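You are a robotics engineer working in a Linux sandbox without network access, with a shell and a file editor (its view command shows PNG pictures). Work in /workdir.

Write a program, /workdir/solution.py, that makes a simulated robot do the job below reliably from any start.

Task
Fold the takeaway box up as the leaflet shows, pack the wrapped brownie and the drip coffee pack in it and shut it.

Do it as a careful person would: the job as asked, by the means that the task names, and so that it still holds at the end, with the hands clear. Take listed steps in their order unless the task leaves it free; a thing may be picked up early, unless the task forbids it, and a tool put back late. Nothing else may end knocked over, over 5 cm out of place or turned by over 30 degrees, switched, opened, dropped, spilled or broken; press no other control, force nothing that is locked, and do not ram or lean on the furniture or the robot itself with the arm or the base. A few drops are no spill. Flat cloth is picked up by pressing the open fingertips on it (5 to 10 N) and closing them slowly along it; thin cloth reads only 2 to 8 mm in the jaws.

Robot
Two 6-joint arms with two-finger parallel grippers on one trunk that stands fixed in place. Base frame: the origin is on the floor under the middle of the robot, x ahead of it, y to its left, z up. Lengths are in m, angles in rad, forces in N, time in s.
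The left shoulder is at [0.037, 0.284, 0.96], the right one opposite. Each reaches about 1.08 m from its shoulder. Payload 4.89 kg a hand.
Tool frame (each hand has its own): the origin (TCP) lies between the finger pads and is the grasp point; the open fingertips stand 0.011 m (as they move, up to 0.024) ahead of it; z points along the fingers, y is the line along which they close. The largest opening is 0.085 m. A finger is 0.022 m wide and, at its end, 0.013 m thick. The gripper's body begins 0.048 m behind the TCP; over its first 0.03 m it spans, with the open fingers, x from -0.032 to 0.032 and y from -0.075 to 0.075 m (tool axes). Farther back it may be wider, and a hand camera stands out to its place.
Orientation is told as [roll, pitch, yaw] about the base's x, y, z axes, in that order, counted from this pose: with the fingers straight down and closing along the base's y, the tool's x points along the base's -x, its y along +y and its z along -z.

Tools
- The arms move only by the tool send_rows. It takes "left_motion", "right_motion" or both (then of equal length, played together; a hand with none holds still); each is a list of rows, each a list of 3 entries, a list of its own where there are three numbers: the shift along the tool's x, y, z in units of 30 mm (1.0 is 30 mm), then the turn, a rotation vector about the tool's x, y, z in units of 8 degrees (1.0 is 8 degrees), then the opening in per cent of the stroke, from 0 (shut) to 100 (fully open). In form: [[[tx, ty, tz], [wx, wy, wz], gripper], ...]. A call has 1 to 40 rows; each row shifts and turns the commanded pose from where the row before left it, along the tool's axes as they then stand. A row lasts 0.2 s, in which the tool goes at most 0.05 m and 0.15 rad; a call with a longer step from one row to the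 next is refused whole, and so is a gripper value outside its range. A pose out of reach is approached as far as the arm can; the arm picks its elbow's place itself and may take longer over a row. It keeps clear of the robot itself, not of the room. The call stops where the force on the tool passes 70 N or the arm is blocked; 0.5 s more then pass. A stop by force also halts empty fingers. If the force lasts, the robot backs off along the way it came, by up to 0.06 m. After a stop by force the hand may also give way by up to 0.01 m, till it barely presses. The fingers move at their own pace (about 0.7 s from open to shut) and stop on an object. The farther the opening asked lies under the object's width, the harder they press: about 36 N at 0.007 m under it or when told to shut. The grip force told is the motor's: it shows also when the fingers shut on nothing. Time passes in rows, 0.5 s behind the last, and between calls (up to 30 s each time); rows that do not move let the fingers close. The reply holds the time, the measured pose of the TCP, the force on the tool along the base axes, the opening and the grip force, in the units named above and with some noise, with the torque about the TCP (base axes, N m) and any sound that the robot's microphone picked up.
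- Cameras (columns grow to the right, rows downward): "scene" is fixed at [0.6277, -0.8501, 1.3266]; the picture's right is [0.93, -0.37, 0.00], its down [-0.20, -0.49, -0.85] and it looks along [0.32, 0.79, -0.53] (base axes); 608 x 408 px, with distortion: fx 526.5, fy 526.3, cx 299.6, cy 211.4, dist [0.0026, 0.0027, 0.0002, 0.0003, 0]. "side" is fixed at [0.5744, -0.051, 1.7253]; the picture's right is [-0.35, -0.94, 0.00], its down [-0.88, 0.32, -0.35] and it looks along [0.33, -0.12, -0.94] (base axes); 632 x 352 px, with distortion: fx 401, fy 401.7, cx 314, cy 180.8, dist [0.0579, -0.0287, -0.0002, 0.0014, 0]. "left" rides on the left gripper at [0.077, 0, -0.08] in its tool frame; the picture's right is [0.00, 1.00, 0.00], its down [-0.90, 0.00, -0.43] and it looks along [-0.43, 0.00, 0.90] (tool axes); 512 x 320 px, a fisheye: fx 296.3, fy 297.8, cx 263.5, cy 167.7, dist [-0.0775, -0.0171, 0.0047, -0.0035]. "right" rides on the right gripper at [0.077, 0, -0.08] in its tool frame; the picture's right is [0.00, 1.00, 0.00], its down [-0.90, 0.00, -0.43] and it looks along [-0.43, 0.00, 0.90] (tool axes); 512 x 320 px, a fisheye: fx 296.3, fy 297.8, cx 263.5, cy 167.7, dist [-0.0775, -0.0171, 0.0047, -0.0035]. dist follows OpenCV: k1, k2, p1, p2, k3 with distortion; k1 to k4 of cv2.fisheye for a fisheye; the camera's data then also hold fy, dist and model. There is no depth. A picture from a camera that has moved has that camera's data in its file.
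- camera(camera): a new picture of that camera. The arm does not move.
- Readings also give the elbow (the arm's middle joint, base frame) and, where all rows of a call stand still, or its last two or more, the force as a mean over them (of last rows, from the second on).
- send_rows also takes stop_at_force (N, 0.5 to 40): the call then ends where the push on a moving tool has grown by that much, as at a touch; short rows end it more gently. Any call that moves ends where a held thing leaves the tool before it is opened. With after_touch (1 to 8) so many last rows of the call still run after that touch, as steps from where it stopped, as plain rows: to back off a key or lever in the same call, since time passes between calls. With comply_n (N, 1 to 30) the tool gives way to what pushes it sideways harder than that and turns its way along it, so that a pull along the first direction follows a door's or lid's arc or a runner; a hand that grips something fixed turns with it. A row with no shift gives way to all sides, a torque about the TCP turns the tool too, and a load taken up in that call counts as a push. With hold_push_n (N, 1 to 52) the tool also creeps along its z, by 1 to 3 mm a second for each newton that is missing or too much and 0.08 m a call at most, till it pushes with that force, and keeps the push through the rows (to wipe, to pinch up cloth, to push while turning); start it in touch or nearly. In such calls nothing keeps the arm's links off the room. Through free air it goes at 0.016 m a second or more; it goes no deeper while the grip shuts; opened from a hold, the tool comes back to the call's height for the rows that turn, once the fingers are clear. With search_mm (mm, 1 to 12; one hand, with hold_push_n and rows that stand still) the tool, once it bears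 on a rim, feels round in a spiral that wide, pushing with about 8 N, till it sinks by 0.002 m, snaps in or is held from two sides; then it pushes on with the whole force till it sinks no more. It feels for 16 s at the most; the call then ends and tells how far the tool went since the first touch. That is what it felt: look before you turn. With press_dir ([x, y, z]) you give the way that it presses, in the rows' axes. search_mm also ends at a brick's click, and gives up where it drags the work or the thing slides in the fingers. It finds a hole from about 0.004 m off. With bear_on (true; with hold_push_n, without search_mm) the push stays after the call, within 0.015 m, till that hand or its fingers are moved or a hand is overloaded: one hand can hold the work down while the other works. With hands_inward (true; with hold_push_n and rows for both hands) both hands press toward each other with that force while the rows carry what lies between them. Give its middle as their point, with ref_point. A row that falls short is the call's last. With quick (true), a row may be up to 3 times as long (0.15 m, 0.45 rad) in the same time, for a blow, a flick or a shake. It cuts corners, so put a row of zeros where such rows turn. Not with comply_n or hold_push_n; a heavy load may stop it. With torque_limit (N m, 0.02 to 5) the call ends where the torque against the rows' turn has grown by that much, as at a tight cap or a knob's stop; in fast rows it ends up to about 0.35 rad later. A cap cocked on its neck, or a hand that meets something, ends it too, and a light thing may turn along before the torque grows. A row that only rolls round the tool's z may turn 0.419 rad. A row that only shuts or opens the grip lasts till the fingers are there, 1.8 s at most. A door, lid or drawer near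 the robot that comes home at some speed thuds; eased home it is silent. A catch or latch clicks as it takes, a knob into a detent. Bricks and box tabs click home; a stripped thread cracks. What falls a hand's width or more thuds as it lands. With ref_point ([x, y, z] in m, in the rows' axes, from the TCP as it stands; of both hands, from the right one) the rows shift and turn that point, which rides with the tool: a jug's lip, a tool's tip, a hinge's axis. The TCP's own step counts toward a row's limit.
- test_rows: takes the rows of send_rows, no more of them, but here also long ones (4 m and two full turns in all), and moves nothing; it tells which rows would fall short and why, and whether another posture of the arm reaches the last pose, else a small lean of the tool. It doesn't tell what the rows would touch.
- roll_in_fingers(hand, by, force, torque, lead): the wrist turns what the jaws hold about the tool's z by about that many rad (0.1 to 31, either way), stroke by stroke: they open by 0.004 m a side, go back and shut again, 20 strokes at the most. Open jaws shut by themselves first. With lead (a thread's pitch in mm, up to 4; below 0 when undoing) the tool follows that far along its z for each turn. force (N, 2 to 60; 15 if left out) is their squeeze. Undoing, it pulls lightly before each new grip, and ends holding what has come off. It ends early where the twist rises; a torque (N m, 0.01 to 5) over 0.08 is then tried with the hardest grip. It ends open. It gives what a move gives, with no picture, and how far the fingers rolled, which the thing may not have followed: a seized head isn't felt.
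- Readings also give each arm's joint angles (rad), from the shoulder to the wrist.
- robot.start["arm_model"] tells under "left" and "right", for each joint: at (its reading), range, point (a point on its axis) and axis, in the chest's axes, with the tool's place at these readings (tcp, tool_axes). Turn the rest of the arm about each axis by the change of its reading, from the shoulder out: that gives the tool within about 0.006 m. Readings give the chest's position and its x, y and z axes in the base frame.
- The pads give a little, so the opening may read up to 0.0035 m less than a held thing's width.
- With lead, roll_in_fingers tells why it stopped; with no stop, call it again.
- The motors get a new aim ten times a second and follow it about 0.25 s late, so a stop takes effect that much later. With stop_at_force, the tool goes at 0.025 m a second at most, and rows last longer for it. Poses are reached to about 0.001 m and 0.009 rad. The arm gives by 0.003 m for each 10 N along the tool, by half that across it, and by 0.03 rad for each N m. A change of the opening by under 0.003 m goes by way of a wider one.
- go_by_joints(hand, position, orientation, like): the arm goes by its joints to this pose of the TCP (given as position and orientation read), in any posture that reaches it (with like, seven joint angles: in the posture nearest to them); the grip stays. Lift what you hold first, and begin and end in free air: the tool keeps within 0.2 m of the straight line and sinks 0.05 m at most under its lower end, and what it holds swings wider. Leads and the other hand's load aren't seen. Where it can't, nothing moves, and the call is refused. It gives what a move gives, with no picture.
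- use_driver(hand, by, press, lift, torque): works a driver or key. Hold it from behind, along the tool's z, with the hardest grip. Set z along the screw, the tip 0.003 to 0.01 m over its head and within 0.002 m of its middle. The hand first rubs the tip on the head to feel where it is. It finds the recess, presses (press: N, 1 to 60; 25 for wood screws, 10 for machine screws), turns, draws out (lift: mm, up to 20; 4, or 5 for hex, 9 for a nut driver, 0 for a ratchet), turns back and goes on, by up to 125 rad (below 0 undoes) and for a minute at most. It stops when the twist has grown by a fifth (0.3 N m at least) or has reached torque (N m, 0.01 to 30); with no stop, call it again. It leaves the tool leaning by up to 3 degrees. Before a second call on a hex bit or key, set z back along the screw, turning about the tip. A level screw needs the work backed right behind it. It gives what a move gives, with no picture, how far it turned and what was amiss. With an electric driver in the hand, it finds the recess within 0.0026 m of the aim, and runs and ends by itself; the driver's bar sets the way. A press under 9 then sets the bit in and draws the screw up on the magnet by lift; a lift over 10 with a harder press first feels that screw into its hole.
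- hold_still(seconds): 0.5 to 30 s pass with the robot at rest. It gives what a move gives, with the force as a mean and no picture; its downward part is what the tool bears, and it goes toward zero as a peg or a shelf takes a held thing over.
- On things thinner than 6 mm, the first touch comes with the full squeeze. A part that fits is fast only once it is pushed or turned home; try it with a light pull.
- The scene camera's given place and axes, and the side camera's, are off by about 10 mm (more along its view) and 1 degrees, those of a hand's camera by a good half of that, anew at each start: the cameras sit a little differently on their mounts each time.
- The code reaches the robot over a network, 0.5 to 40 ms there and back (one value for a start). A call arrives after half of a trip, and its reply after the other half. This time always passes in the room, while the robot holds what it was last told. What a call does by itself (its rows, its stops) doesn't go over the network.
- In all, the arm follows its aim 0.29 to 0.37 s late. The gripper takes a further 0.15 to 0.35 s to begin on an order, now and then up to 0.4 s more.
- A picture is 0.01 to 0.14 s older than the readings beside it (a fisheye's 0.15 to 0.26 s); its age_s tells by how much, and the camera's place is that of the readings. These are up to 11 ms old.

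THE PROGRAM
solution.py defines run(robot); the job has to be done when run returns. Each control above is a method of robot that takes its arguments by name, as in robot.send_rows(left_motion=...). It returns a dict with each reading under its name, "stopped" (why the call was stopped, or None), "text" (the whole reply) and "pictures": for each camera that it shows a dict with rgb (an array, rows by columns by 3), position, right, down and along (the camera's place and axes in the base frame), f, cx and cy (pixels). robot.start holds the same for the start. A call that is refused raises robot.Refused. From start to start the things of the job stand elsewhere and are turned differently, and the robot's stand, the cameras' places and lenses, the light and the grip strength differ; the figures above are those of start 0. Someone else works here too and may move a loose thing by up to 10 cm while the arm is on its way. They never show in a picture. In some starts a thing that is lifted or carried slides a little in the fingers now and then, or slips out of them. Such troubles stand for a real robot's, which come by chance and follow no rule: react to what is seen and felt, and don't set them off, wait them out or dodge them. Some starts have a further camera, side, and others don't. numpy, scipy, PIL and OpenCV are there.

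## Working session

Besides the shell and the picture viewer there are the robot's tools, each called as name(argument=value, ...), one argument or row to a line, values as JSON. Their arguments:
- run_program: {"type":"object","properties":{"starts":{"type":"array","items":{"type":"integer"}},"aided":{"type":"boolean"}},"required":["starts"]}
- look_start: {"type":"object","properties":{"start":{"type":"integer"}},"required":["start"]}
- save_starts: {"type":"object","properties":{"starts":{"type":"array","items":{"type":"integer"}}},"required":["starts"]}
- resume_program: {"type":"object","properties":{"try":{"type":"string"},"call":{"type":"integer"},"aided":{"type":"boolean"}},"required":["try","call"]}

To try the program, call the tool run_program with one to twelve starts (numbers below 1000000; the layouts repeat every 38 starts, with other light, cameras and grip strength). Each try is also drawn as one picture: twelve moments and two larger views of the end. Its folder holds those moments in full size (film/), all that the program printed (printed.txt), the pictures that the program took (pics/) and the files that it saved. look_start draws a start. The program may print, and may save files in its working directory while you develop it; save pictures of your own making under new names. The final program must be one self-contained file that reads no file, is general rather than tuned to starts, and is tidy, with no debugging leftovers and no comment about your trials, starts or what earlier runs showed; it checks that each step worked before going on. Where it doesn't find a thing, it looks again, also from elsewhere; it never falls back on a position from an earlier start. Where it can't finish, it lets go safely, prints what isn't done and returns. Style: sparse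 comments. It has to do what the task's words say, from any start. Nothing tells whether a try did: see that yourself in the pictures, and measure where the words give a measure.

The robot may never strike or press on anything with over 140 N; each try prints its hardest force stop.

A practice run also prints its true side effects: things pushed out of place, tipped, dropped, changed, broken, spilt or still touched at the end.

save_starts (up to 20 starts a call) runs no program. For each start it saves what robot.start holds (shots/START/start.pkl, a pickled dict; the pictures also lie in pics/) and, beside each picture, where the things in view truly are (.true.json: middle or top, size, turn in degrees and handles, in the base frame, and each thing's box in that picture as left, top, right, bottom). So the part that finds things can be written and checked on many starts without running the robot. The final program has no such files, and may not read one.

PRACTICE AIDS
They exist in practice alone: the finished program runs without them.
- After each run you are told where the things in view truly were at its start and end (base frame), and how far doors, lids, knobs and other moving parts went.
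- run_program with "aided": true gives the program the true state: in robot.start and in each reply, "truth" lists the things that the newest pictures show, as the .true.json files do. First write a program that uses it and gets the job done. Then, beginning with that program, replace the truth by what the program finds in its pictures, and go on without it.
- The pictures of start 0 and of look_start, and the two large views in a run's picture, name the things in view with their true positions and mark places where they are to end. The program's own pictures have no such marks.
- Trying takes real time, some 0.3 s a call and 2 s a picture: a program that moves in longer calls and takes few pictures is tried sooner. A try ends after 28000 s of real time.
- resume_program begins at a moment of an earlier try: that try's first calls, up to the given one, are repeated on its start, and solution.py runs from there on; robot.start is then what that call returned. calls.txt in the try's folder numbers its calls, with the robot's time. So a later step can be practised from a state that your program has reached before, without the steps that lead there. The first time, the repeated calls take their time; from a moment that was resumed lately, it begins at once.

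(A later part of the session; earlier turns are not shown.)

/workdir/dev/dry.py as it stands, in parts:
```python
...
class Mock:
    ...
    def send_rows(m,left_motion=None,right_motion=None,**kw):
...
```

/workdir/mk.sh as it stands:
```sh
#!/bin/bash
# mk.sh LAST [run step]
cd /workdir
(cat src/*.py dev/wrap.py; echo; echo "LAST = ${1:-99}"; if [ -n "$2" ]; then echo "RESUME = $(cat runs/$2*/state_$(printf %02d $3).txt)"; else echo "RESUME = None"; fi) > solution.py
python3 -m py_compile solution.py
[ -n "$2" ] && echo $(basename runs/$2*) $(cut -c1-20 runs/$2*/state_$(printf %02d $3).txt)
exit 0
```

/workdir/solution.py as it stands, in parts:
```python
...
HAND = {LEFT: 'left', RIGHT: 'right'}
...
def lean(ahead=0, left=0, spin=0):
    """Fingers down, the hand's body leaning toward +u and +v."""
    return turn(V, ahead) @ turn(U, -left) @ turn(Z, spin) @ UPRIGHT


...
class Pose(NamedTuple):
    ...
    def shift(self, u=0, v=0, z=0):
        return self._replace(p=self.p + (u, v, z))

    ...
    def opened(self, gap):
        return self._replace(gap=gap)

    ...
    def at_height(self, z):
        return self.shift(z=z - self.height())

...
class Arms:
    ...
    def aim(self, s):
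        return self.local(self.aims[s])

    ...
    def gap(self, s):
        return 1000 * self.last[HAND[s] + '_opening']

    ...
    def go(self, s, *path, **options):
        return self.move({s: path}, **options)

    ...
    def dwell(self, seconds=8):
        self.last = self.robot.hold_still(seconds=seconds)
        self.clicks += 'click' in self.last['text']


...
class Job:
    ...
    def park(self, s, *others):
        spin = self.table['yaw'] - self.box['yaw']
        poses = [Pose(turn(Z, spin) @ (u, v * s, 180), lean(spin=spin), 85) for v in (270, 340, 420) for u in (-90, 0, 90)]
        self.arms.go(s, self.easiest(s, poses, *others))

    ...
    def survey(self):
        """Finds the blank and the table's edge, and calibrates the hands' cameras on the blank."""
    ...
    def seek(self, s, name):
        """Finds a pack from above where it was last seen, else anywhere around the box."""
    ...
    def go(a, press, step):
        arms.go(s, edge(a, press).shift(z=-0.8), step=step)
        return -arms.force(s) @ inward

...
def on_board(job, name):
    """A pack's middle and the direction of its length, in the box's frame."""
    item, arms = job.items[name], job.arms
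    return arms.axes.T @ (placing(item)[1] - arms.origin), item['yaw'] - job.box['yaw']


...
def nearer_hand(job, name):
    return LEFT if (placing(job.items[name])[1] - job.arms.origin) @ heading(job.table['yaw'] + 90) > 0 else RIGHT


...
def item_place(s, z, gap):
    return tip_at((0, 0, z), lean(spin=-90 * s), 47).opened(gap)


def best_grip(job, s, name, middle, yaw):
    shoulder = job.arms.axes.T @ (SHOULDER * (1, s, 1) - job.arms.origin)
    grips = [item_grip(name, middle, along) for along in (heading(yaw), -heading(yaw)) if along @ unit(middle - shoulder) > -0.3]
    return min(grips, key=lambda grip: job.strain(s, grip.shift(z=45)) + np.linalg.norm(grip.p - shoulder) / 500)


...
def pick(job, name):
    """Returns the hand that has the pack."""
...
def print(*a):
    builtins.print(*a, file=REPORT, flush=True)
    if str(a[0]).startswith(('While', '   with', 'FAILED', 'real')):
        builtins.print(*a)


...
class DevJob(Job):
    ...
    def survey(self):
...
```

run_program(
  starts=[18,20,7,3],
  aided=true,
)

```text
start 18: the program crashed; ended at 48 s after 25 calls; force stops 0; side effects: none; picture: runs/079_start18/film.png
truly, at the start (base frame, m): takeaway box middle [0.744, 0.049, 0.749], turned -90.0 degrees; wrapped brownie middle [0.884, 0.277, 0.756], turned 175.0 degrees; takeaway box inside top [0.748, 0.049, 0.751], turned -90.0 degrees; drip coffee pack middle [0.928, -0.188, 0.756], turned 155.0 degrees; takeaway box right front ear middle [0.672, -0.054, 0.749], turned to -0.0 degrees (shut 90.0, open 0.0); takeaway box right inner wall middle [0.744, -0.132, 0.749], turned to -0.0 degrees (shut 90.0, open 0.0); takeaway box right wall top middle [0.744, -0.1, 0.749], turned to -0.0 degrees (shut 90.0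, open 0.0); takeaway box right outer wall middle [0.744, -0.068, 0.749], turned to 0.0 degrees (shut 90.0, open 0.0); takeaway box front wall middle [0.671, 0.049, 0.749], turned to 0.0 degrees (shut 90.0, open 0.0); takeaway box left front ear middle [0.672, 0.153, 0.749], turned to -0.0 degrees (shut 90.0, open 0.0); takeaway box right back ear middle [0.815, -0.054, 0.749], turned to 0.0 degrees (shut 90.0, open 0.0); takeaway box left inner wall middle [0.744, 0.231, 0.749], turned to -0.0 degrees (shut 90.0, open 0.0); takeaway box left wall top middle [0.744, 0.199, 0.749], turned to -0.0 degrees (shut 90.0, open 0.0); takeaway box left outer wall middle [0.744, 0.167, 0.749], turned to 0.0 degrees (shut 90.0, open 0.0); takeaway box back wall middle [0.817, 0.049, 0.749], turned to -0.0 degrees (shut 90.0, open 0.0); box board middle [0.829, 0.049, 0.744], turned -90.0 degrees
truly, at the end (base frame, m): takeaway box middle [0.744, 0.049, 0.749], turned -90.0 degrees; wrapped brownie middle [0.884, 0.277, 0.756], turned 175.0 degrees; takeaway box inside top [0.748, 0.049, 0.751], turned -90.0 degrees; drip coffee pack middle [0.928, -0.188, 0.756], turned 155.0 degrees; takeaway box left lid wing middle [0.887, 0.147, 0.749], turned to 0.0 degrees (shut 90.0, open 0.0); takeaway box left back ear middle [0.815, 0.153, 0.749], turned to 0.0 degrees (shut 90.0, open 0.0); takeaway box left inner wall middle [0.744, 0.231, 0.749], turned to -0.0 degrees (shut 90.0, open 0.0); takeaway box left wall top middle [0.744, 0.199, 0.749], turned to -0.0 degrees (shut 90.0, open 0.0); takeaway box left outer wall middle [0.744, 0.167, 0.749], turned to 0.0 degrees (shut 90.0, open 0.0); takeaway box right inner wall middle [0.744, -0.132, 0.749], turned to -0.0 degrees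 (shut 90.0, open 0.0); takeaway box lid middle [0.888, 0.049, 0.749], turned to -0.0 degrees (shut 90.0, open 0.0); takeaway box right wall top middle [0.744, -0.1, 0.749], turned to -0.0 degrees (shut 90.0, open 0.0); box board middle [0.829, 0.049, 0.744], turned -90.0 degrees; takeaway box back wall middle [0.817, 0.049, 0.749], turned to -0.0 degrees (shut 90.0, open 0.0); takeaway box left front ear middle [0.672, 0.153, 0.749], turned to -0.0 degrees (shut 90.0, open 0.0); takeaway box tuck flap middle [0.956, 0.049, 0.749], turned to 0.0 degrees (shut 90.0, open 0.0)
truly, parts that move: takeaway box right front ear turns from 90 (shut) to 0 (open) degrees: -0 at the start, -0 to -0 on the way, -0 at the end; takeaway box right inner wall turns from 90 (shut) to 0 (open) degrees: -0 at the start, -0 to -0 on the way, -0 at the end; takeaway box right wall top turns from 90 (shut) to 0 (open) degrees: -0 at the start, -0 to -0 on the way, -0 at the end; takeaway box right outer wall turns from 90 (shut) to 0 (open) degrees: 0 at the start, 0 to 0 on the way, 0 at the end; takeaway box front wall turns from 90 (shut) to 0 (open) degrees: 0 at the start, 0 to 0 on the way, 0 at the end; takeaway box left front ear turns from 90 (shut) to 0 (open) degrees: -0 at the start, -0 to -0 on the way, -0 at the end; takeaway box right back ear turns from 90 (shut) to 0 (open) degrees: 0 at the start, 0 to 0 on the way, 0 at the end; takeaway box left inner wall turns from 90 (shut) to 0 (open) degrees: -0 at the start, -0 to -0 on the way, -0 at the end
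Traceback (most recent call last):
  File "solution.py", line 1665, in run
    return experiment(job, spy)
  File "solution.py", line 1718, in experiment
    r = squeeze(job, s, G)
  File "solution.py", line 1704, in squeeze
    arms.last = job.robot.send_rows(**{HAND[s] + '_motion': arms.rows(s, [{s: pose}] * 6)})
                ~~~~~~~~~~~~~~~~~~~^^^^^^^^^^^^^^^^^^^^^^^^^^^^^^^^^^^^^^^^^^^^^^^^^^^^^^^^
  File "solution.py", line 1549, in call
    rep = getattr(self.r, name)(**kw)
Refused: row 1 steps farther than a row can; nothing moved

start 20: the program crashed; ended at 46 s after 20 calls; force stops 0; side effects: none; picture: runs/079_start20/film.png
truly, at the start (base frame, m): takeaway box middle [0.75, 0.06, 0.749], turned -90.0 degrees; wrapped brownie middle [0.957, 0.269, 0.756], turned -82.0 degrees; takeaway box inside top [0.754, 0.06, 0.751], turned -90.0 degrees; drip coffee pack middle [0.864, -0.208, 0.756], turned 149.0 degrees; takeaway box right inner wall middle [0.75, -0.121, 0.749], turned to -0.0 degrees (shut 90.0, open 0.0); takeaway box right front ear middle [0.679, -0.044, 0.749], turned to -0.0 degrees (shut 90.0, open 0.0); takeaway box right wall top middle [0.75, -0.09, 0.749], turned to -0.0 degrees (shut 90.0, open 0.0); takeaway box right outer wall middle [0.75, -0.058, 0.749], turned to 0.0 degrees (shut 90.0, open 0.0); takeaway box left front ear middle [0.679, 0.164, 0.749], turned to -0.0 degrees (shut 90.0, open 0.0); takeaway box left inner wall middle [0.75, 0.241, 0.749], turned to -0.0 degrees (shut 90.0, open 0.0); takeaway box left wall top middle [0.75, 0.21, 0.749], turned to -0.0 degrees (shut 90.0, open 0.0); takeaway box left outer wall middle [0.75, 0.178, 0.749], turned to 0.0 degrees (shut 90.0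, open 0.0); takeaway box right back ear middle [0.821, -0.044, 0.749], turned to 0.0 degrees (shut 90.0, open 0.0); takeaway box front wall middle [0.677, 0.06, 0.749], turned to 0.0 degrees (shut 90.0, open 0.0); takeaway box left back ear middle [0.821, 0.164, 0.749], turned to 0.0 degrees (shut 90.0, open 0.0); takeaway box right lid wing middle [0.894, -0.038, 0.749], turned to 0.0 degrees (shut 90.0, open 0.0)
truly, at the end (base frame, m): takeaway box middle [0.75, 0.06, 0.749], turned -90.0 degrees; wrapped brownie middle [0.989, 0.202, 0.756], turned -80.0 degrees; takeaway box inside top [0.754, 0.06, 0.751], turned -90.0 degrees; drip coffee pack middle [0.864, -0.208, 0.756], turned 149.0 degrees; takeaway box left lid wing middle [0.894, 0.158, 0.749], turned to 0.0 degrees (shut 90.0, open 0.0); takeaway box tuck flap middle [0.962, 0.06, 0.749], turned to 0.0 degrees (shut 90.0, open 0.0); takeaway box left back ear middle [0.821, 0.164, 0.749], turned to -0.0 degrees (shut 90.0, open 0.0); takeaway box lid middle [0.894, 0.06, 0.749], turned to -0.0 degrees (shut 90.0, open 0.0); takeaway box right inner wall middle [0.75, -0.121, 0.749], turned to -0.0 degrees (shut 90.0, open 0.0); takeaway box right wall top middle [0.75, -0.09, 0.749], turned to -0.0 degrees (shut 90.0, open 0.0); takeaway box right front ear middle [0.679, -0.044, 0.749], turned to -0.0 degrees (shut 90.0, open 0.0); box board middle [0.835, 0.06, 0.744], turned -90.0 degrees; takeaway box back wall middle [0.823, 0.06, 0.749], turned to -0.0 degrees (shut 90.0, open 0.0); takeaway box right outer wall middle [0.75, -0.058, 0.749], turned to -0.0 degrees (shut 90.0, open 0.0); takeaway box left wall top middle [0.75, 0.21, 0.749], turned to -0.0 degrees (shut 90.0, open 0.0); takeaway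 box left inner wall middle [0.75, 0.241, 0.749], turned to -0.0 degrees (shut 90.0, open 0.0)
truly, parts that move: takeaway box right inner wall turns from 90 (shut) to 0 (open) degrees: -0 at the start, -0 to -0 on the way, -0 at the end; takeaway box right front ear turns from 90 (shut) to 0 (open) degrees: -0 at the start, -0 to -0 on the way, -0 at the end; takeaway box right wall top turns from 90 (shut) to 0 (open) degrees: -0 at the start, -0 to -0 on the way, -0 at the end; takeaway box right outer wall turns from 90 (shut) to 0 (open) degrees: 0 at the start, 0 to 0 on the way, -0 at the end; takeaway box left front ear turns from 90 (shut) to 0 (open) degrees: -0 at the start, -0 to -0 on the way, -0 at the end; takeaway box left inner wall turns from 90 (shut) to 0 (open) degrees: -0 at the start, -0 to -0 on the way, -0 at the end; takeaway box left wall top turns from 90 (shut) to 0 (open) degrees: -0 at the start, -0 to -0 on the way, -0 at the end; takeaway box left outer wall turns from 90 (shut) to 0 (open) degrees: 0 at the start, 0 to 0 on the way, -0 at the end
Traceback (most recent call last):
  File "solution.py", line 1665, in run
    return experiment(job, spy)
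  File "solution.py", line 1715, in experiment
    s, grip = approach(job, 'brownie')
              ~~~~~~~~^^^^^^^^^^^^^^^^
  File "solution.py", line 1693, in approach
    arms.arrive(s, grip.shift(z=100), grip.shift(z=40), wait=1)
    ~~~~~~~~~~~^^^^^^^^^^^^^^^^^^^^^^^^^^^^^^^^^^^^^^^^^^^^^^^^
  File "solution.py", line 424, in arrive
    self.go(s, *path, **options)
    ~~~~~~~^^^^^^^^^^^^^^^^^^^^^
  File "solution.py", line 421, in go
    return self.move({s: path}, **options)
           ~~~~~~~~~^^^^^^^^^^^^^^^^^^^^^^
  File "solution.py", line 417, in move
    raise Failed('a pose is out of reach')
<run_path>.Failed: a pose is out of reach

start 7: the program crashed; ended at 51 s after 25 calls; force stops 0; side effects: none; picture: runs/079_start7/film.png
truly, at the start (base frame, m): takeaway box middle [0.757, -0.005, 0.749], turned -70.0 degrees; wrapped brownie middle [0.834, 0.246, 0.756], turned -16.0 degrees; takeaway box inside top [0.761, -0.004, 0.751], turned -70.0 degrees; drip coffee pack middle [0.865, -0.306, 0.756], turned -132.0 degrees; takeaway box left inner wall middle [0.695, 0.166, 0.749], turned to -0.0 degrees (shut 90.0, open 0.0); takeaway box left wall top middle [0.706, 0.136, 0.749], turned to -0.0 degrees (shut 90.0, open 0.0); takeaway box left outer wall middle [0.717, 0.105, 0.749], turned to 0.0 degrees (shut 90.0, open 0.0); takeaway box left front ear middle [0.655, 0.068, 0.749], turned to -0.0 degrees (shut 90.0, open 0.0); takeaway box left back ear middle [0.789, 0.117, 0.749], turned to 0.0 degrees (shut 90.0, open 0.0); takeaway box left lid wing middle [0.859, 0.136, 0.749], turned to 0.0 degrees (shut 90.0, open 0.0); takeaway box front wall middle [0.689, -0.03, 0.749], turned to 0.0 degrees (shut 90.0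, open 0.0); takeaway box back wall middle [0.826, 0.02, 0.749], turned to -0.0 degrees (shut 90.0, open 0.0)
truly, at the end (base frame, m): takeaway box middle [0.757, -0.005, 0.749], turned -70.0 degrees; wrapped brownie middle [0.834, 0.246, 0.756], turned -16.0 degrees; takeaway box inside top [0.761, -0.004, 0.751], turned -70.0 degrees; drip coffee pack middle [0.865, -0.306, 0.756], turned -132.0 degrees; takeaway box left lid wing middle [0.859, 0.136, 0.749], turned to 0.0 degrees (shut 90.0, open 0.0); takeaway box left back ear middle [0.789, 0.117, 0.749], turned to 0.0 degrees (shut 90.0, open 0.0); takeaway box left inner wall middle [0.695, 0.166, 0.749], turned to -0.0 degrees (shut 90.0, open 0.0); takeaway box left wall top middle [0.706, 0.136, 0.749], turned to -0.0 degrees (shut 90.0, open 0.0); takeaway box left outer wall middle [0.717, 0.105, 0.749], turned to 0.0 degrees (shut 90.0, open 0.0); takeaway box lid middle [0.893, 0.044, 0.749], turned to -0.0 degrees (shut 90.0, open 0.0); takeaway box tuck flap middle [0.956, 0.067, 0.749], turned to -0.0 degrees (shut 90.0, open 0.0); takeaway box back wall middle [0.826, 0.02, 0.749], turned to -0.0 degrees (shut 90.0, open 0.0); takeaway box right front ear middle [0.725, -0.127, 0.749], turned to -0.0 degrees (shut 90.0, open 0.0); takeaway box left front ear middle [0.655, 0.068, 0.749], turned to -0.0 degrees (shut 90.0, open 0.0); takeaway box right inner wall middle [0.819, -0.176, 0.749], turned to -0.0 degrees (shut 90.0, open 0.0); takeaway box right wall top middle [0.808, -0.146, 0.749], turned to -0.0 degrees (shut 90.0, open 0.0)
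truly, parts that move: takeaway box left inner wall turns from 90 (shut) to 0 (open) degrees: -0 at the start, -0 to -0 on the way, -0 at the end; takeaway box left wall top turns from 90 (shut) to 0 (open) degrees: -0 at the start, -0 to -0 on the way, -0 at the end; takeaway box left outer wall turns from 90 (shut) to 0 (open) degrees: 0 at the start, 0 to 0 on the way, 0 at the end; takeaway box left front ear turns from 90 (shut) to 0 (open) degrees: -0 at the start, -0 to -0 on the way, -0 at the end; takeaway box left back ear turns from 90 (shut) to 0 (open) degrees: 0 at the start, 0 to 0 on the way, 0 at the end; takeaway box left lid wing turns from 90 (shut) to 0 (open) degrees: 0 at the start, 0 to 0 on the way, 0 at the end; takeaway box front wall turns from 90 (shut) to 0 (open) degrees: 0 at the start, 0 to 0 on the way, 0 at the end; takeaway box back wall turns from 90 (shut) to 0 (open) degrees: -0 at the start, -0 to -0 on the way, -0 at the end
Traceback (most recent call last):
  File "solution.py", line 1665, in run
    return experiment(job, spy)
  File "solution.py", line 1718, in experiment
    r = squeeze(job, s, G)
  File "solution.py", line 1704, in squeeze
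    arms.last = job.robot.send_rows(**{HAND[s] + '_motion': arms.rows(s, [{s: pose}] * 6)})
                ~~~~~~~~~~~~~~~~~~~^^^^^^^^^^^^^^^^^^^^^^^^^^^^^^^^^^^^^^^^^^^^^^^^^^^^^^^^
  File "solution.py", line 1549, in call
    rep = getattr(self.r, name)(**kw)
Refused: row 1 steps farther than a row can; nothing moved

start 3: the program crashed; ended at 51 s after 25 calls; force stops 0; side effects: none; picture: runs/079_start3/film.png
truly, at the start (base frame, m): takeaway box middle [0.749, -0.042, 0.749], turned -90.0 degrees; wrapped brownie middle [0.93, 0.197, 0.756], turned -26.0 degrees; takeaway box inside top [0.753, -0.042, 0.751], turned -90.0 degrees; drip coffee pack middle [0.842, -0.31, 0.756], turned 5.0 degrees; takeaway box right inner wall middle [0.749, -0.224, 0.749], turned to -0.0 degrees (shut 90.0, open 0.0); takeaway box right wall top middle [0.749, -0.192, 0.749], turned to -0.0 degrees (shut 90.0, open 0.0); takeaway box right front ear middle [0.678, -0.146, 0.749], turned to -0.0 degrees (shut 90.0, open 0.0); takeaway box right outer wall middle [0.749, -0.16, 0.749], turned to 0.0 degrees (shut 90.0, open 0.0); takeaway box right back ear middle [0.82, -0.146, 0.749], turned to 0.0 degrees (shut 90.0, open 0.0)
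truly, at the end (base frame, m): takeaway box middle [0.749, -0.042, 0.749], turned -90.0 degrees; wrapped brownie middle [0.894, 0.16, 0.756], turned -13.0 degrees; takeaway box inside top [0.753, -0.042, 0.751], turned -90.0 degrees; drip coffee pack middle [0.842, -0.31, 0.756], turned 5.0 degrees; takeaway box left lid wing middle [0.893, 0.055, 0.749], turned to 0.0 degrees (shut 90.0, open 0.0); takeaway box left back ear middle [0.82, 0.062, 0.749], turned to -0.0 degrees (shut 90.0, open 0.0); takeaway box left inner wall middle [0.749, 0.139, 0.749], turned to -0.0 degrees (shut 90.0, open 0.0); takeaway box left wall top middle [0.749, 0.108, 0.749], turned to -0.0 degrees (shut 90.0, open 0.0); takeaway box left outer wall middle [0.749, 0.075, 0.749], turned to -0.0 degrees (shut 90.0, open 0.0); takeaway box lid middle [0.893, -0.042, 0.749], turned to -0.0 degrees (shut 90.0, open 0.0); box board middle [0.834, -0.042, 0.744], turned -90.0 degrees; takeaway box right inner wall middle [0.749, -0.224, 0.749], turned to -0.0 degrees (shut 90.0, open 0.0); takeaway box tuck flap middle [0.961, -0.042, 0.749], turned to 0.0 degrees (shut 90.0, open 0.0); takeaway box back wall middle [0.822, -0.042, 0.749], turned to -0.0 degrees (shut 90.0, open 0.0); takeaway box right wall top middle [0.749, -0.192, 0.749], turned to -0.0 degrees (shut 90.0, open 0.0); takeaway box left front ear middle [0.678, 0.062, 0.749], turned to -0.0 degrees (shut 90.0, open 0.0)
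truly, parts that move: takeaway box right inner wall turns from 90 (shut) to 0 (open) degrees: -0 at the start, -0 to -0 on the way, -0 at the end; takeaway box right wall top turns from 90 (shut) to 0 (open) degrees: -0 at the start, -0 to -0 on the way, -0 at the end; takeaway box right front ear turns from 90 (shut) to 0 (open) degrees: -0 at the start, -0 to -0 on the way, -0 at the end; takeaway box right outer wall turns from 90 (shut) to 0 (open) degrees: 0 at the start, 0 to 0 on the way, -0 at the end; takeaway box right back ear turns from 90 (shut) to 0 (open) degrees: 0 at the start, 0 to 0 on the way, 0 at the end; takeaway box left wall top turns from 90 (shut) to 0 (open) degrees: -0 at the start, -0 to -0 on the way, -0 at the end; takeaway box left inner wall turns from 90 (shut) to 0 (open) degrees: -0 at the start, -0 to -0 on the way, -0 at the end; takeaway box left front ear turns from 90 (shut) to 0 (open) degrees: -0 at the start, -0 to -0 on the way, -0 at the end
Traceback (most recent call last):
  File "solution.py", line 1665, in run
    return experiment(job, spy)
  File "solution.py", line 1718, in experiment
    r = squeeze(job, s, G)
  File "solution.py", line 1704, in squeeze
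    arms.last = job.robot.send_rows(**{HAND[s] + '_motion': arms.rows(s, [{s: pose}] * 6)})
                ~~~~~~~~~~~~~~~~~~~^^^^^^^^^^^^^^^^^^^^^^^^^^^^^^^^^^^^^^^^^^^^^^^^^^^^^^^^
  File "solution.py", line 1549, in call
    rep = getattr(self.r, name)(**kw)
Refused: row 1 steps farther than a row can; nothing moved
```

```bash
cd /workdir && cat > dev/x6.py <<'E'


def take(job, s, name):
    arms, grip = job.arms, best_grip(job, s, name, *on_board(job, name))
    arms.go(s, grip.shift(z=25))
    arms.go(s, grip, step=5, stop_at_force=4)
    return s


def approach(job, name):
    job.survey()
    s = nearer_hand(job, name)
    job.park(-s)
    job.seek(s, name)
    return pick(job, name)


def squeeze(job, s, G):
    arms = job.arms
    arms.last = job.robot.send_rows(**{HAND[s] + '_motion': [[[0, 0, 0], [0, 0, 0], G / 0.85]] * 6})
    arms.aims[s] = arms.aims[s].opened(G)
    mark, r = '!' * bool(arms.last['stopped']), []
    for _ in range(4):
        arms.dwell(0.5)
        r.append((arms.gap(s), arms.last[HAND[s] + '_grasp_force']))
    g, f = np.mean(r, 0)
    return f'{G}{mark}:{g:.1f}/{f:.1f}'


def experiment(job, spy):
    s = approach(job, 'brownie')
    out = []
    for G in (55, 44.5, 55, 43, 55, 41.5, 55, 44.5, 75, 39.5, 55, 44.5, 55, 43, 75, 39.5, 75, 39.5, 55, 43, 70):
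        r = squeeze(job, s, G)
        if G < 50:
            out.append(r)
    job.seek(s, 'brownie')
    builtins.print(' '.join(out))
E
./mk.sh && cat dev/x6.py >> solution.py && python3 -m py_compile solution.py
```

```text
(no output)
```

run_program(
  starts=[18,20,7],
  aided=true,
)

```text
start 18: the program ran to its end; ended at 190 s after 130 calls; force stops 0; side effects: brownie broken; picture: runs/080_start18/film.png
truly, at the start (base frame, m): takeaway box middle [0.744, 0.049, 0.749], turned -90.0 degrees; wrapped brownie middle [0.884, 0.277, 0.756], turned 175.0 degrees; takeaway box inside top [0.748, 0.049, 0.751], turned -90.0 degrees; drip coffee pack middle [0.928, -0.188, 0.756], turned 155.0 degrees; takeaway box right front ear middle [0.672, -0.054, 0.749], turned to -0.0 degrees (shut 90.0, open 0.0); takeaway box right inner wall middle [0.744, -0.132, 0.749], turned to -0.0 degrees (shut 90.0, open 0.0); takeaway box right wall top middle [0.744, -0.1, 0.749], turned to -0.0 degrees (shut 90.0, open 0.0); takeaway box right outer wall middle [0.744, -0.068, 0.749], turned to 0.0 degrees (shut 90.0, open 0.0); takeaway box front wall middle [0.671, 0.049, 0.749], turned to 0.0 degrees (shut 90.0, open 0.0); takeaway box left front ear middle [0.672, 0.153, 0.749], turned to -0.0 degrees (shut 90.0, open 0.0); takeaway box right back ear middle [0.815, -0.054, 0.749], turned to 0.0 degrees (shut 90.0, open 0.0); takeaway box left inner wall middle [0.744, 0.231, 0.749], turned to -0.0 degrees (shut 90.0, open 0.0); takeaway box left wall top middle [0.744, 0.199, 0.749], turned to -0.0 degrees (shut 90.0, open 0.0); takeaway box left outer wall middle [0.744, 0.167, 0.749], turned to 0.0 degrees (shut 90.0, open 0.0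); takeaway box back wall middle [0.817, 0.049, 0.749], turned to -0.0 degrees (shut 90.0, open 0.0); box board middle [0.829, 0.049, 0.744], turned -90.0 degrees
truly, at the end (base frame, m): takeaway box middle [0.744, 0.049, 0.749], turned -90.0 degrees; wrapped brownie middle [0.885, 0.278, 0.756], turned 174.0 degrees; takeaway box inside top [0.748, 0.049, 0.751], turned -90.0 degrees; drip coffee pack middle [0.928, -0.188, 0.756], turned 155.0 degrees; takeaway box left inner wall middle [0.744, 0.231, 0.749], turned to 0.0 degrees (shut 90.0, open 0.0); takeaway box right inner wall middle [0.744, -0.132, 0.749], turned to 0.0 degrees (shut 90.0, open 0.0); takeaway box left wall top middle [0.744, 0.199, 0.749], turned to 0.0 degrees (shut 90.0, open 0.0); takeaway box left outer wall middle [0.744, 0.167, 0.749], turned to -0.0 degrees (shut 90.0, open 0.0); takeaway box right wall top middle [0.744, -0.1, 0.749], turned to 0.0 degrees (shut 90.0, open 0.0); takeaway box left back ear middle [0.815, 0.153, 0.749], turned to -0.0 degrees (shut 90.0, open 0.0); takeaway box right front ear middle [0.672, -0.054, 0.749], turned to -0.0 degrees (shut 90.0, open 0.0); takeaway box right outer wall middle [0.744, -0.068, 0.749], turned to -0.0 degrees (shut 90.0, open 0.0); takeaway box left lid wing middle [0.887, 0.147, 0.749], turned to 0.0 degrees (shut 90.0, open 0.0); takeaway box left front ear middle [0.672, 0.153, 0.749], turned to -0.0 degrees (shut 90.0, open 0.0); takeaway box right back ear middle [0.815, -0.054, 0.749], turned to 0.0 degrees (shut 90.0, open 0.0); takeaway box back wall middle [0.817, 0.049, 0.749], turned to -0.0 degrees (shut 90.0, open 0.0)
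truly, parts that move: takeaway box right front ear turns from 90 (shut) to 0 (open) degrees: -0 at the start, -0 to -0 on the way, -0 at the end; takeaway box right inner wall turns from 90 (shut) to 0 (open) degrees: -0 at the start, -0 to -0 on the way, 0 at the end; takeaway box right wall top turns from 90 (shut) to 0 (open) degrees: -0 at the start, -0 to -0 on the way, 0 at the end; takeaway box right outer wall turns from 90 (shut) to 0 (open) degrees: 0 at the start, 0 to 0 on the way, -0 at the end; takeaway box front wall turns from 90 (shut) to 0 (open) degrees: 0 at the start, 0 to 0 on the way, 0 at the end; takeaway box left front ear turns from 90 (shut) to 0 (open) degrees: -0 at the start, -0 to -0 on the way, -0 at the end; takeaway box right back ear turns from 90 (shut) to 0 (open) degrees: 0 at the start, 0 to 0 on the way, 0 at the end; takeaway box left inner wall turns from 90 (shut) to 0 (open) degrees: -0 at the start, -0 to -0 on the way, 0 at the end
44.5:44.9/1.3 43:43.1/1.3 41.5!:42.1/1.2 44.5:44.6/0.1 39.5!:38.6/0.9 44.5:44.7/0.1 43:42.5/0.0 39.5!:39.4/5.2 39.5:39.7/1.4 43:42.7/0.1

start 20: the program ran to its end; ended at 191 s after 130 calls; force stops 0; side effects: none; picture: runs/080_start20/film.png
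truly, at the start (base frame, m): takeaway box middle [0.75, 0.06, 0.749], turned -90.0 degrees; wrapped brownie middle [0.957, 0.269, 0.756], turned -82.0 degrees; takeaway box inside top [0.754, 0.06, 0.751], turned -90.0 degrees; drip coffee pack middle [0.864, -0.208, 0.756], turned 149.0 degrees; takeaway box right inner wall middle [0.75, -0.121, 0.749], turned to -0.0 degrees (shut 90.0, open 0.0); takeaway box right front ear middle [0.679, -0.044, 0.749], turned to -0.0 degrees (shut 90.0, open 0.0); takeaway box right wall top middle [0.75, -0.09, 0.749], turned to -0.0 degrees (shut 90.0, open 0.0); takeaway box right outer wall middle [0.75, -0.058, 0.749], turned to 0.0 degrees (shut 90.0, open 0.0); takeaway box left front ear middle [0.679, 0.164, 0.749], turned to -0.0 degrees (shut 90.0, open 0.0); takeaway box left inner wall middle [0.75, 0.241, 0.749], turned to -0.0 degrees (shut 90.0, open 0.0); takeaway box left wall top middle [0.75, 0.21, 0.749], turned to -0.0 degrees (shut 90.0, open 0.0); takeaway box left outer wall middle [0.75, 0.178, 0.749], turned to 0.0 degrees (shut 90.0, open 0.0); takeaway box right back ear middle [0.821, -0.044, 0.749], turned to 0.0 degrees (shut 90.0, open 0.0); takeaway box front wall middle [0.677, 0.06, 0.749], turned to 0.0 degrees (shut 90.0, open 0.0); takeaway box left back ear middle [0.821, 0.164, 0.749], turned to 0.0 degrees (shut 90.0, open 0.0); takeaway box right lid wing middle [0.894, -0.038, 0.749], turned to 0.0 degrees (shut 90.0, open 0.0)
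truly, at the end (base frame, m): takeaway box middle [0.75, 0.06, 0.749], turned -90.0 degrees; wrapped brownie middle [0.956, 0.268, 0.756], turned -81.0 degrees; takeaway box inside top [0.754, 0.06, 0.751], turned -90.0 degrees; drip coffee pack middle [0.864, -0.208, 0.756], turned 149.0 degrees; takeaway box right inner wall middle [0.75, -0.121, 0.749], turned to 0.0 degrees (shut 90.0, open 0.0); takeaway box left lid wing middle [0.894, 0.158, 0.749], turned to 0.0 degrees (shut 90.0, open 0.0); takeaway box left back ear middle [0.821, 0.164, 0.749], turned to -0.0 degrees (shut 90.0, open 0.0); takeaway box right wall top middle [0.75, -0.09, 0.749], turned to 0.0 degrees (shut 90.0, open 0.0); takeaway box left inner wall middle [0.75, 0.241, 0.749], turned to 0.0 degrees (shut 90.0, open 0.0); takeaway box left wall top middle [0.75, 0.21, 0.749], turned to 0.0 degrees (shut 90.0, open 0.0); takeaway box right front ear middle [0.679, -0.044, 0.749], turned to -0.0 degrees (shut 90.0, open 0.0); takeaway box left outer wall middle [0.75, 0.178, 0.749], turned to -0.0 degrees (shut 90.0, open 0.0); takeaway box right outer wall middle [0.75, -0.058, 0.749], turned to -0.0 degrees (shut 90.0, open 0.0); takeaway box lid middle [0.894, 0.06, 0.749], turned to 0.0 degrees (shut 90.0, open 0.0); takeaway box right back ear middle [0.821, -0.044, 0.749], turned to 0.0 degrees (shut 90.0, open 0.0); takeaway box back wall middle [0.823, 0.06, 0.749], turned to -0.0 degrees (shut 90.0, open 0.0)
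truly, parts that move: takeaway box right inner wall turns from 90 (shut) to 0 (open) degrees: -0 at the start, -0 to -0 on the way, 0 at the end; takeaway box right front ear turns from 90 (shut) to 0 (open) degrees: -0 at the start, -0 to -0 on the way, -0 at the end; takeaway box right wall top turns from 90 (shut) to 0 (open) degrees: -0 at the start, -0 to -0 on the way, 0 at the end; takeaway box right outer wall turns from 90 (shut) to 0 (open) degrees: 0 at the start, 0 to 0 on the way, -0 at the end; takeaway box left front ear turns from 90 (shut) to 0 (open) degrees: -0 at the start, -0 to -0 on the way, -0 at the end; takeaway box left inner wall turns from 90 (shut) to 0 (open) degrees: -0 at the start, -0 to -0 on the way, 0 at the end; takeaway box left wall top turns from 90 (shut) to 0 (open) degrees: -0 at the start, -0 to -0 on the way, 0 at the end; takeaway box left outer wall turns from 90 (shut) to 0 (open) degrees: 0 at the start, 0 to 0 on the way, -0 at the end
44.5:44.7/1.5 43:43.6/1.6 41.5:42.4/2.1 44.5:45.3/1.6 39.5:40.9/1.5 44.5:44.6/0.0 43:43.8/0.1 39.5:40.1/1.0 39.5:40.3/1.2 43:43.2/0.8

start 7: the program ran to its end; ended at 193 s after 130 calls; force stops 0; side effects: brownie broken; picture: runs/080_start7/film.png
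truly, at the start (base frame, m): takeaway box middle [0.757, -0.005, 0.749], turned -70.0 degrees; wrapped brownie middle [0.834, 0.246, 0.756], turned -16.0 degrees; takeaway box inside top [0.761, -0.004, 0.751], turned -70.0 degrees; drip coffee pack middle [0.865, -0.306, 0.756], turned -132.0 degrees; takeaway box left inner wall middle [0.695, 0.166, 0.749], turned to -0.0 degrees (shut 90.0, open 0.0); takeaway box left wall top middle [0.706, 0.136, 0.749], turned to -0.0 degrees (shut 90.0, open 0.0); takeaway box left outer wall middle [0.717, 0.105, 0.749], turned to 0.0 degrees (shut 90.0, open 0.0); takeaway box left front ear middle [0.655, 0.068, 0.749], turned to -0.0 degrees (shut 90.0, open 0.0); takeaway box left back ear middle [0.789, 0.117, 0.749], turned to 0.0 degrees (shut 90.0, open 0.0); takeaway box left lid wing middle [0.859, 0.136, 0.749], turned to 0.0 degrees (shut 90.0, open 0.0); takeaway box front wall middle [0.689, -0.03, 0.749], turned to 0.0 degrees (shut 90.0, open 0.0); takeaway box back wall middle [0.826, 0.02, 0.749], turned to -0.0 degrees (shut 90.0, open 0.0)
truly, at the end (base frame, m): takeaway box middle [0.757, -0.005, 0.749], turned -70.0 degrees; wrapped brownie middle [0.835, 0.246, 0.756], turned -17.0 degrees; takeaway box inside top [0.761, -0.004, 0.751], turned -70.0 degrees; drip coffee pack middle [0.865, -0.306, 0.756], turned -132.0 degrees; takeaway box left inner wall middle [0.695, 0.166, 0.749], turned to 0.0 degrees (shut 90.0, open 0.0); takeaway box left wall top middle [0.706, 0.136, 0.749], turned to 0.0 degrees (shut 90.0, open 0.0); takeaway box left back ear middle [0.789, 0.117, 0.749], turned to -0.0 degrees (shut 90.0, open 0.0); takeaway box left outer wall middle [0.717, 0.106, 0.749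], turned to -0.0 degrees (shut 90.0, open 0.0); takeaway box left lid wing middle [0.859, 0.136, 0.749], turned to 0.0 degrees (shut 90.0, open 0.0); takeaway box right front ear middle [0.725, -0.127, 0.749], turned to -0.0 degrees (shut 90.0, open 0.0); takeaway box right inner wall middle [0.819, -0.176, 0.749], turned to 0.0 degrees (shut 90.0, open 0.0); takeaway box right wall top middle [0.808, -0.146, 0.749], turned to 0.0 degrees (shut 90.0, open 0.0); takeaway box left front ear middle [0.655, 0.068, 0.749], turned to -0.0 degrees (shut 90.0, open 0.0); takeaway box right outer wall middle [0.797, -0.115, 0.749], turned to -0.0 degrees (shut 90.0, open 0.0); takeaway box back wall middle [0.826, 0.02, 0.749], turned to -0.0 degrees (shut 90.0, open 0.0); takeaway box lid middle [0.893, 0.044, 0.749], turned to 0.0 degrees (shut 90.0, open 0.0)
truly, parts that move: takeaway box left inner wall turns from 90 (shut) to 0 (open) degrees: -0 at the start, -0 to -0 on the way, 0 at the end; takeaway box left wall top turns from 90 (shut) to 0 (open) degrees: -0 at the start, -0 to -0 on the way, 0 at the end; takeaway box left outer wall turns from 90 (shut) to 0 (open) degrees: 0 at the start, 0 to 0 on the way, -0 at the end; takeaway box left front ear turns from 90 (shut) to 0 (open) degrees: -0 at the start, -0 to -0 on the way, -0 at the end; takeaway box left back ear turns from 90 (shut) to 0 (open) degrees: 0 at the start, 0 to 0 on the way, -0 at the end; takeaway box left lid wing turns from 90 (shut) to 0 (open) degrees: 0 at the start, 0 to 0 on the way, 0 at the end; takeaway box front wall turns from 90 (shut) to 0 (open) degrees: 0 at the start, 0 to 0 on the way, 0 at the end; takeaway box back wall turns from 90 (shut) to 0 (open) degrees: -0 at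 the start, -0 to -0 on the way, -0 at the end
44.5:45.1/0.6 43:42.8/1.4 41.5:40.7/2.6 44.5:45.1/1.2 39.5!:40.6/1.1 44.5:44.3/0.1 43:43.6/0.1 39.5:40.2/1.1 39.5!:43.3/1.1 43:43.8/0.1
```

```bash
cd /workdir && python3 - <<'E'
s=open('dev/x6.py').read()
s=s[:s.index('def experiment')]+'''def experiment(job, spy):
    arms = job.arms
    s = approach(job, 'brownie')
    out = []
    for G in (43.5, 42.5, 41.5):
        out.append(squeeze(job, s, G))
        held = arms.aim(s)
        path = [held.shift(z=35), Pose(held.p + (-60, 0, 0), lean(), G).at_height(55), item_place(s, 60, G).shift(60, 200 * s), item_place(s, 95, G).shift(60, 150 * s)]
        arms.go(s, *path, step=25, wait=3)
        out.append(f"{arms.gap(s):.1f}/{arms.last[HAND[s] + '_grasp_force']:.1f}")
        arms.go(s, *path[::-1], step=25, wait=3)
        t = [t for k, t in spy.fresh.items() if isinstance(k, str) and 'brownie' in k]
        out.append(f"{arms.gap(s):.1f}/{arms.last[HAND[s] + '_grasp_force']:.1f} " + (f"z={t[0]['centre'][2]:.3f} tilt={t[0]['tilt']};" if t else '?;'))
        arms.go(s, held.shift(z=1), step=5)
        arms.grip(s, 75)
        arms.go(s, held.opened(75).shift(z=50))
        job.seek(s, 'brownie')
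        s = pick(job, 'brownie')
    builtins.print(' '.join(out))
'''
open('dev/x7.py','w').write(s)
E
./mk.sh && cat dev/x7.py >> solution.py && python3 -m py_compile solution.py
```

```text
(no output)
```

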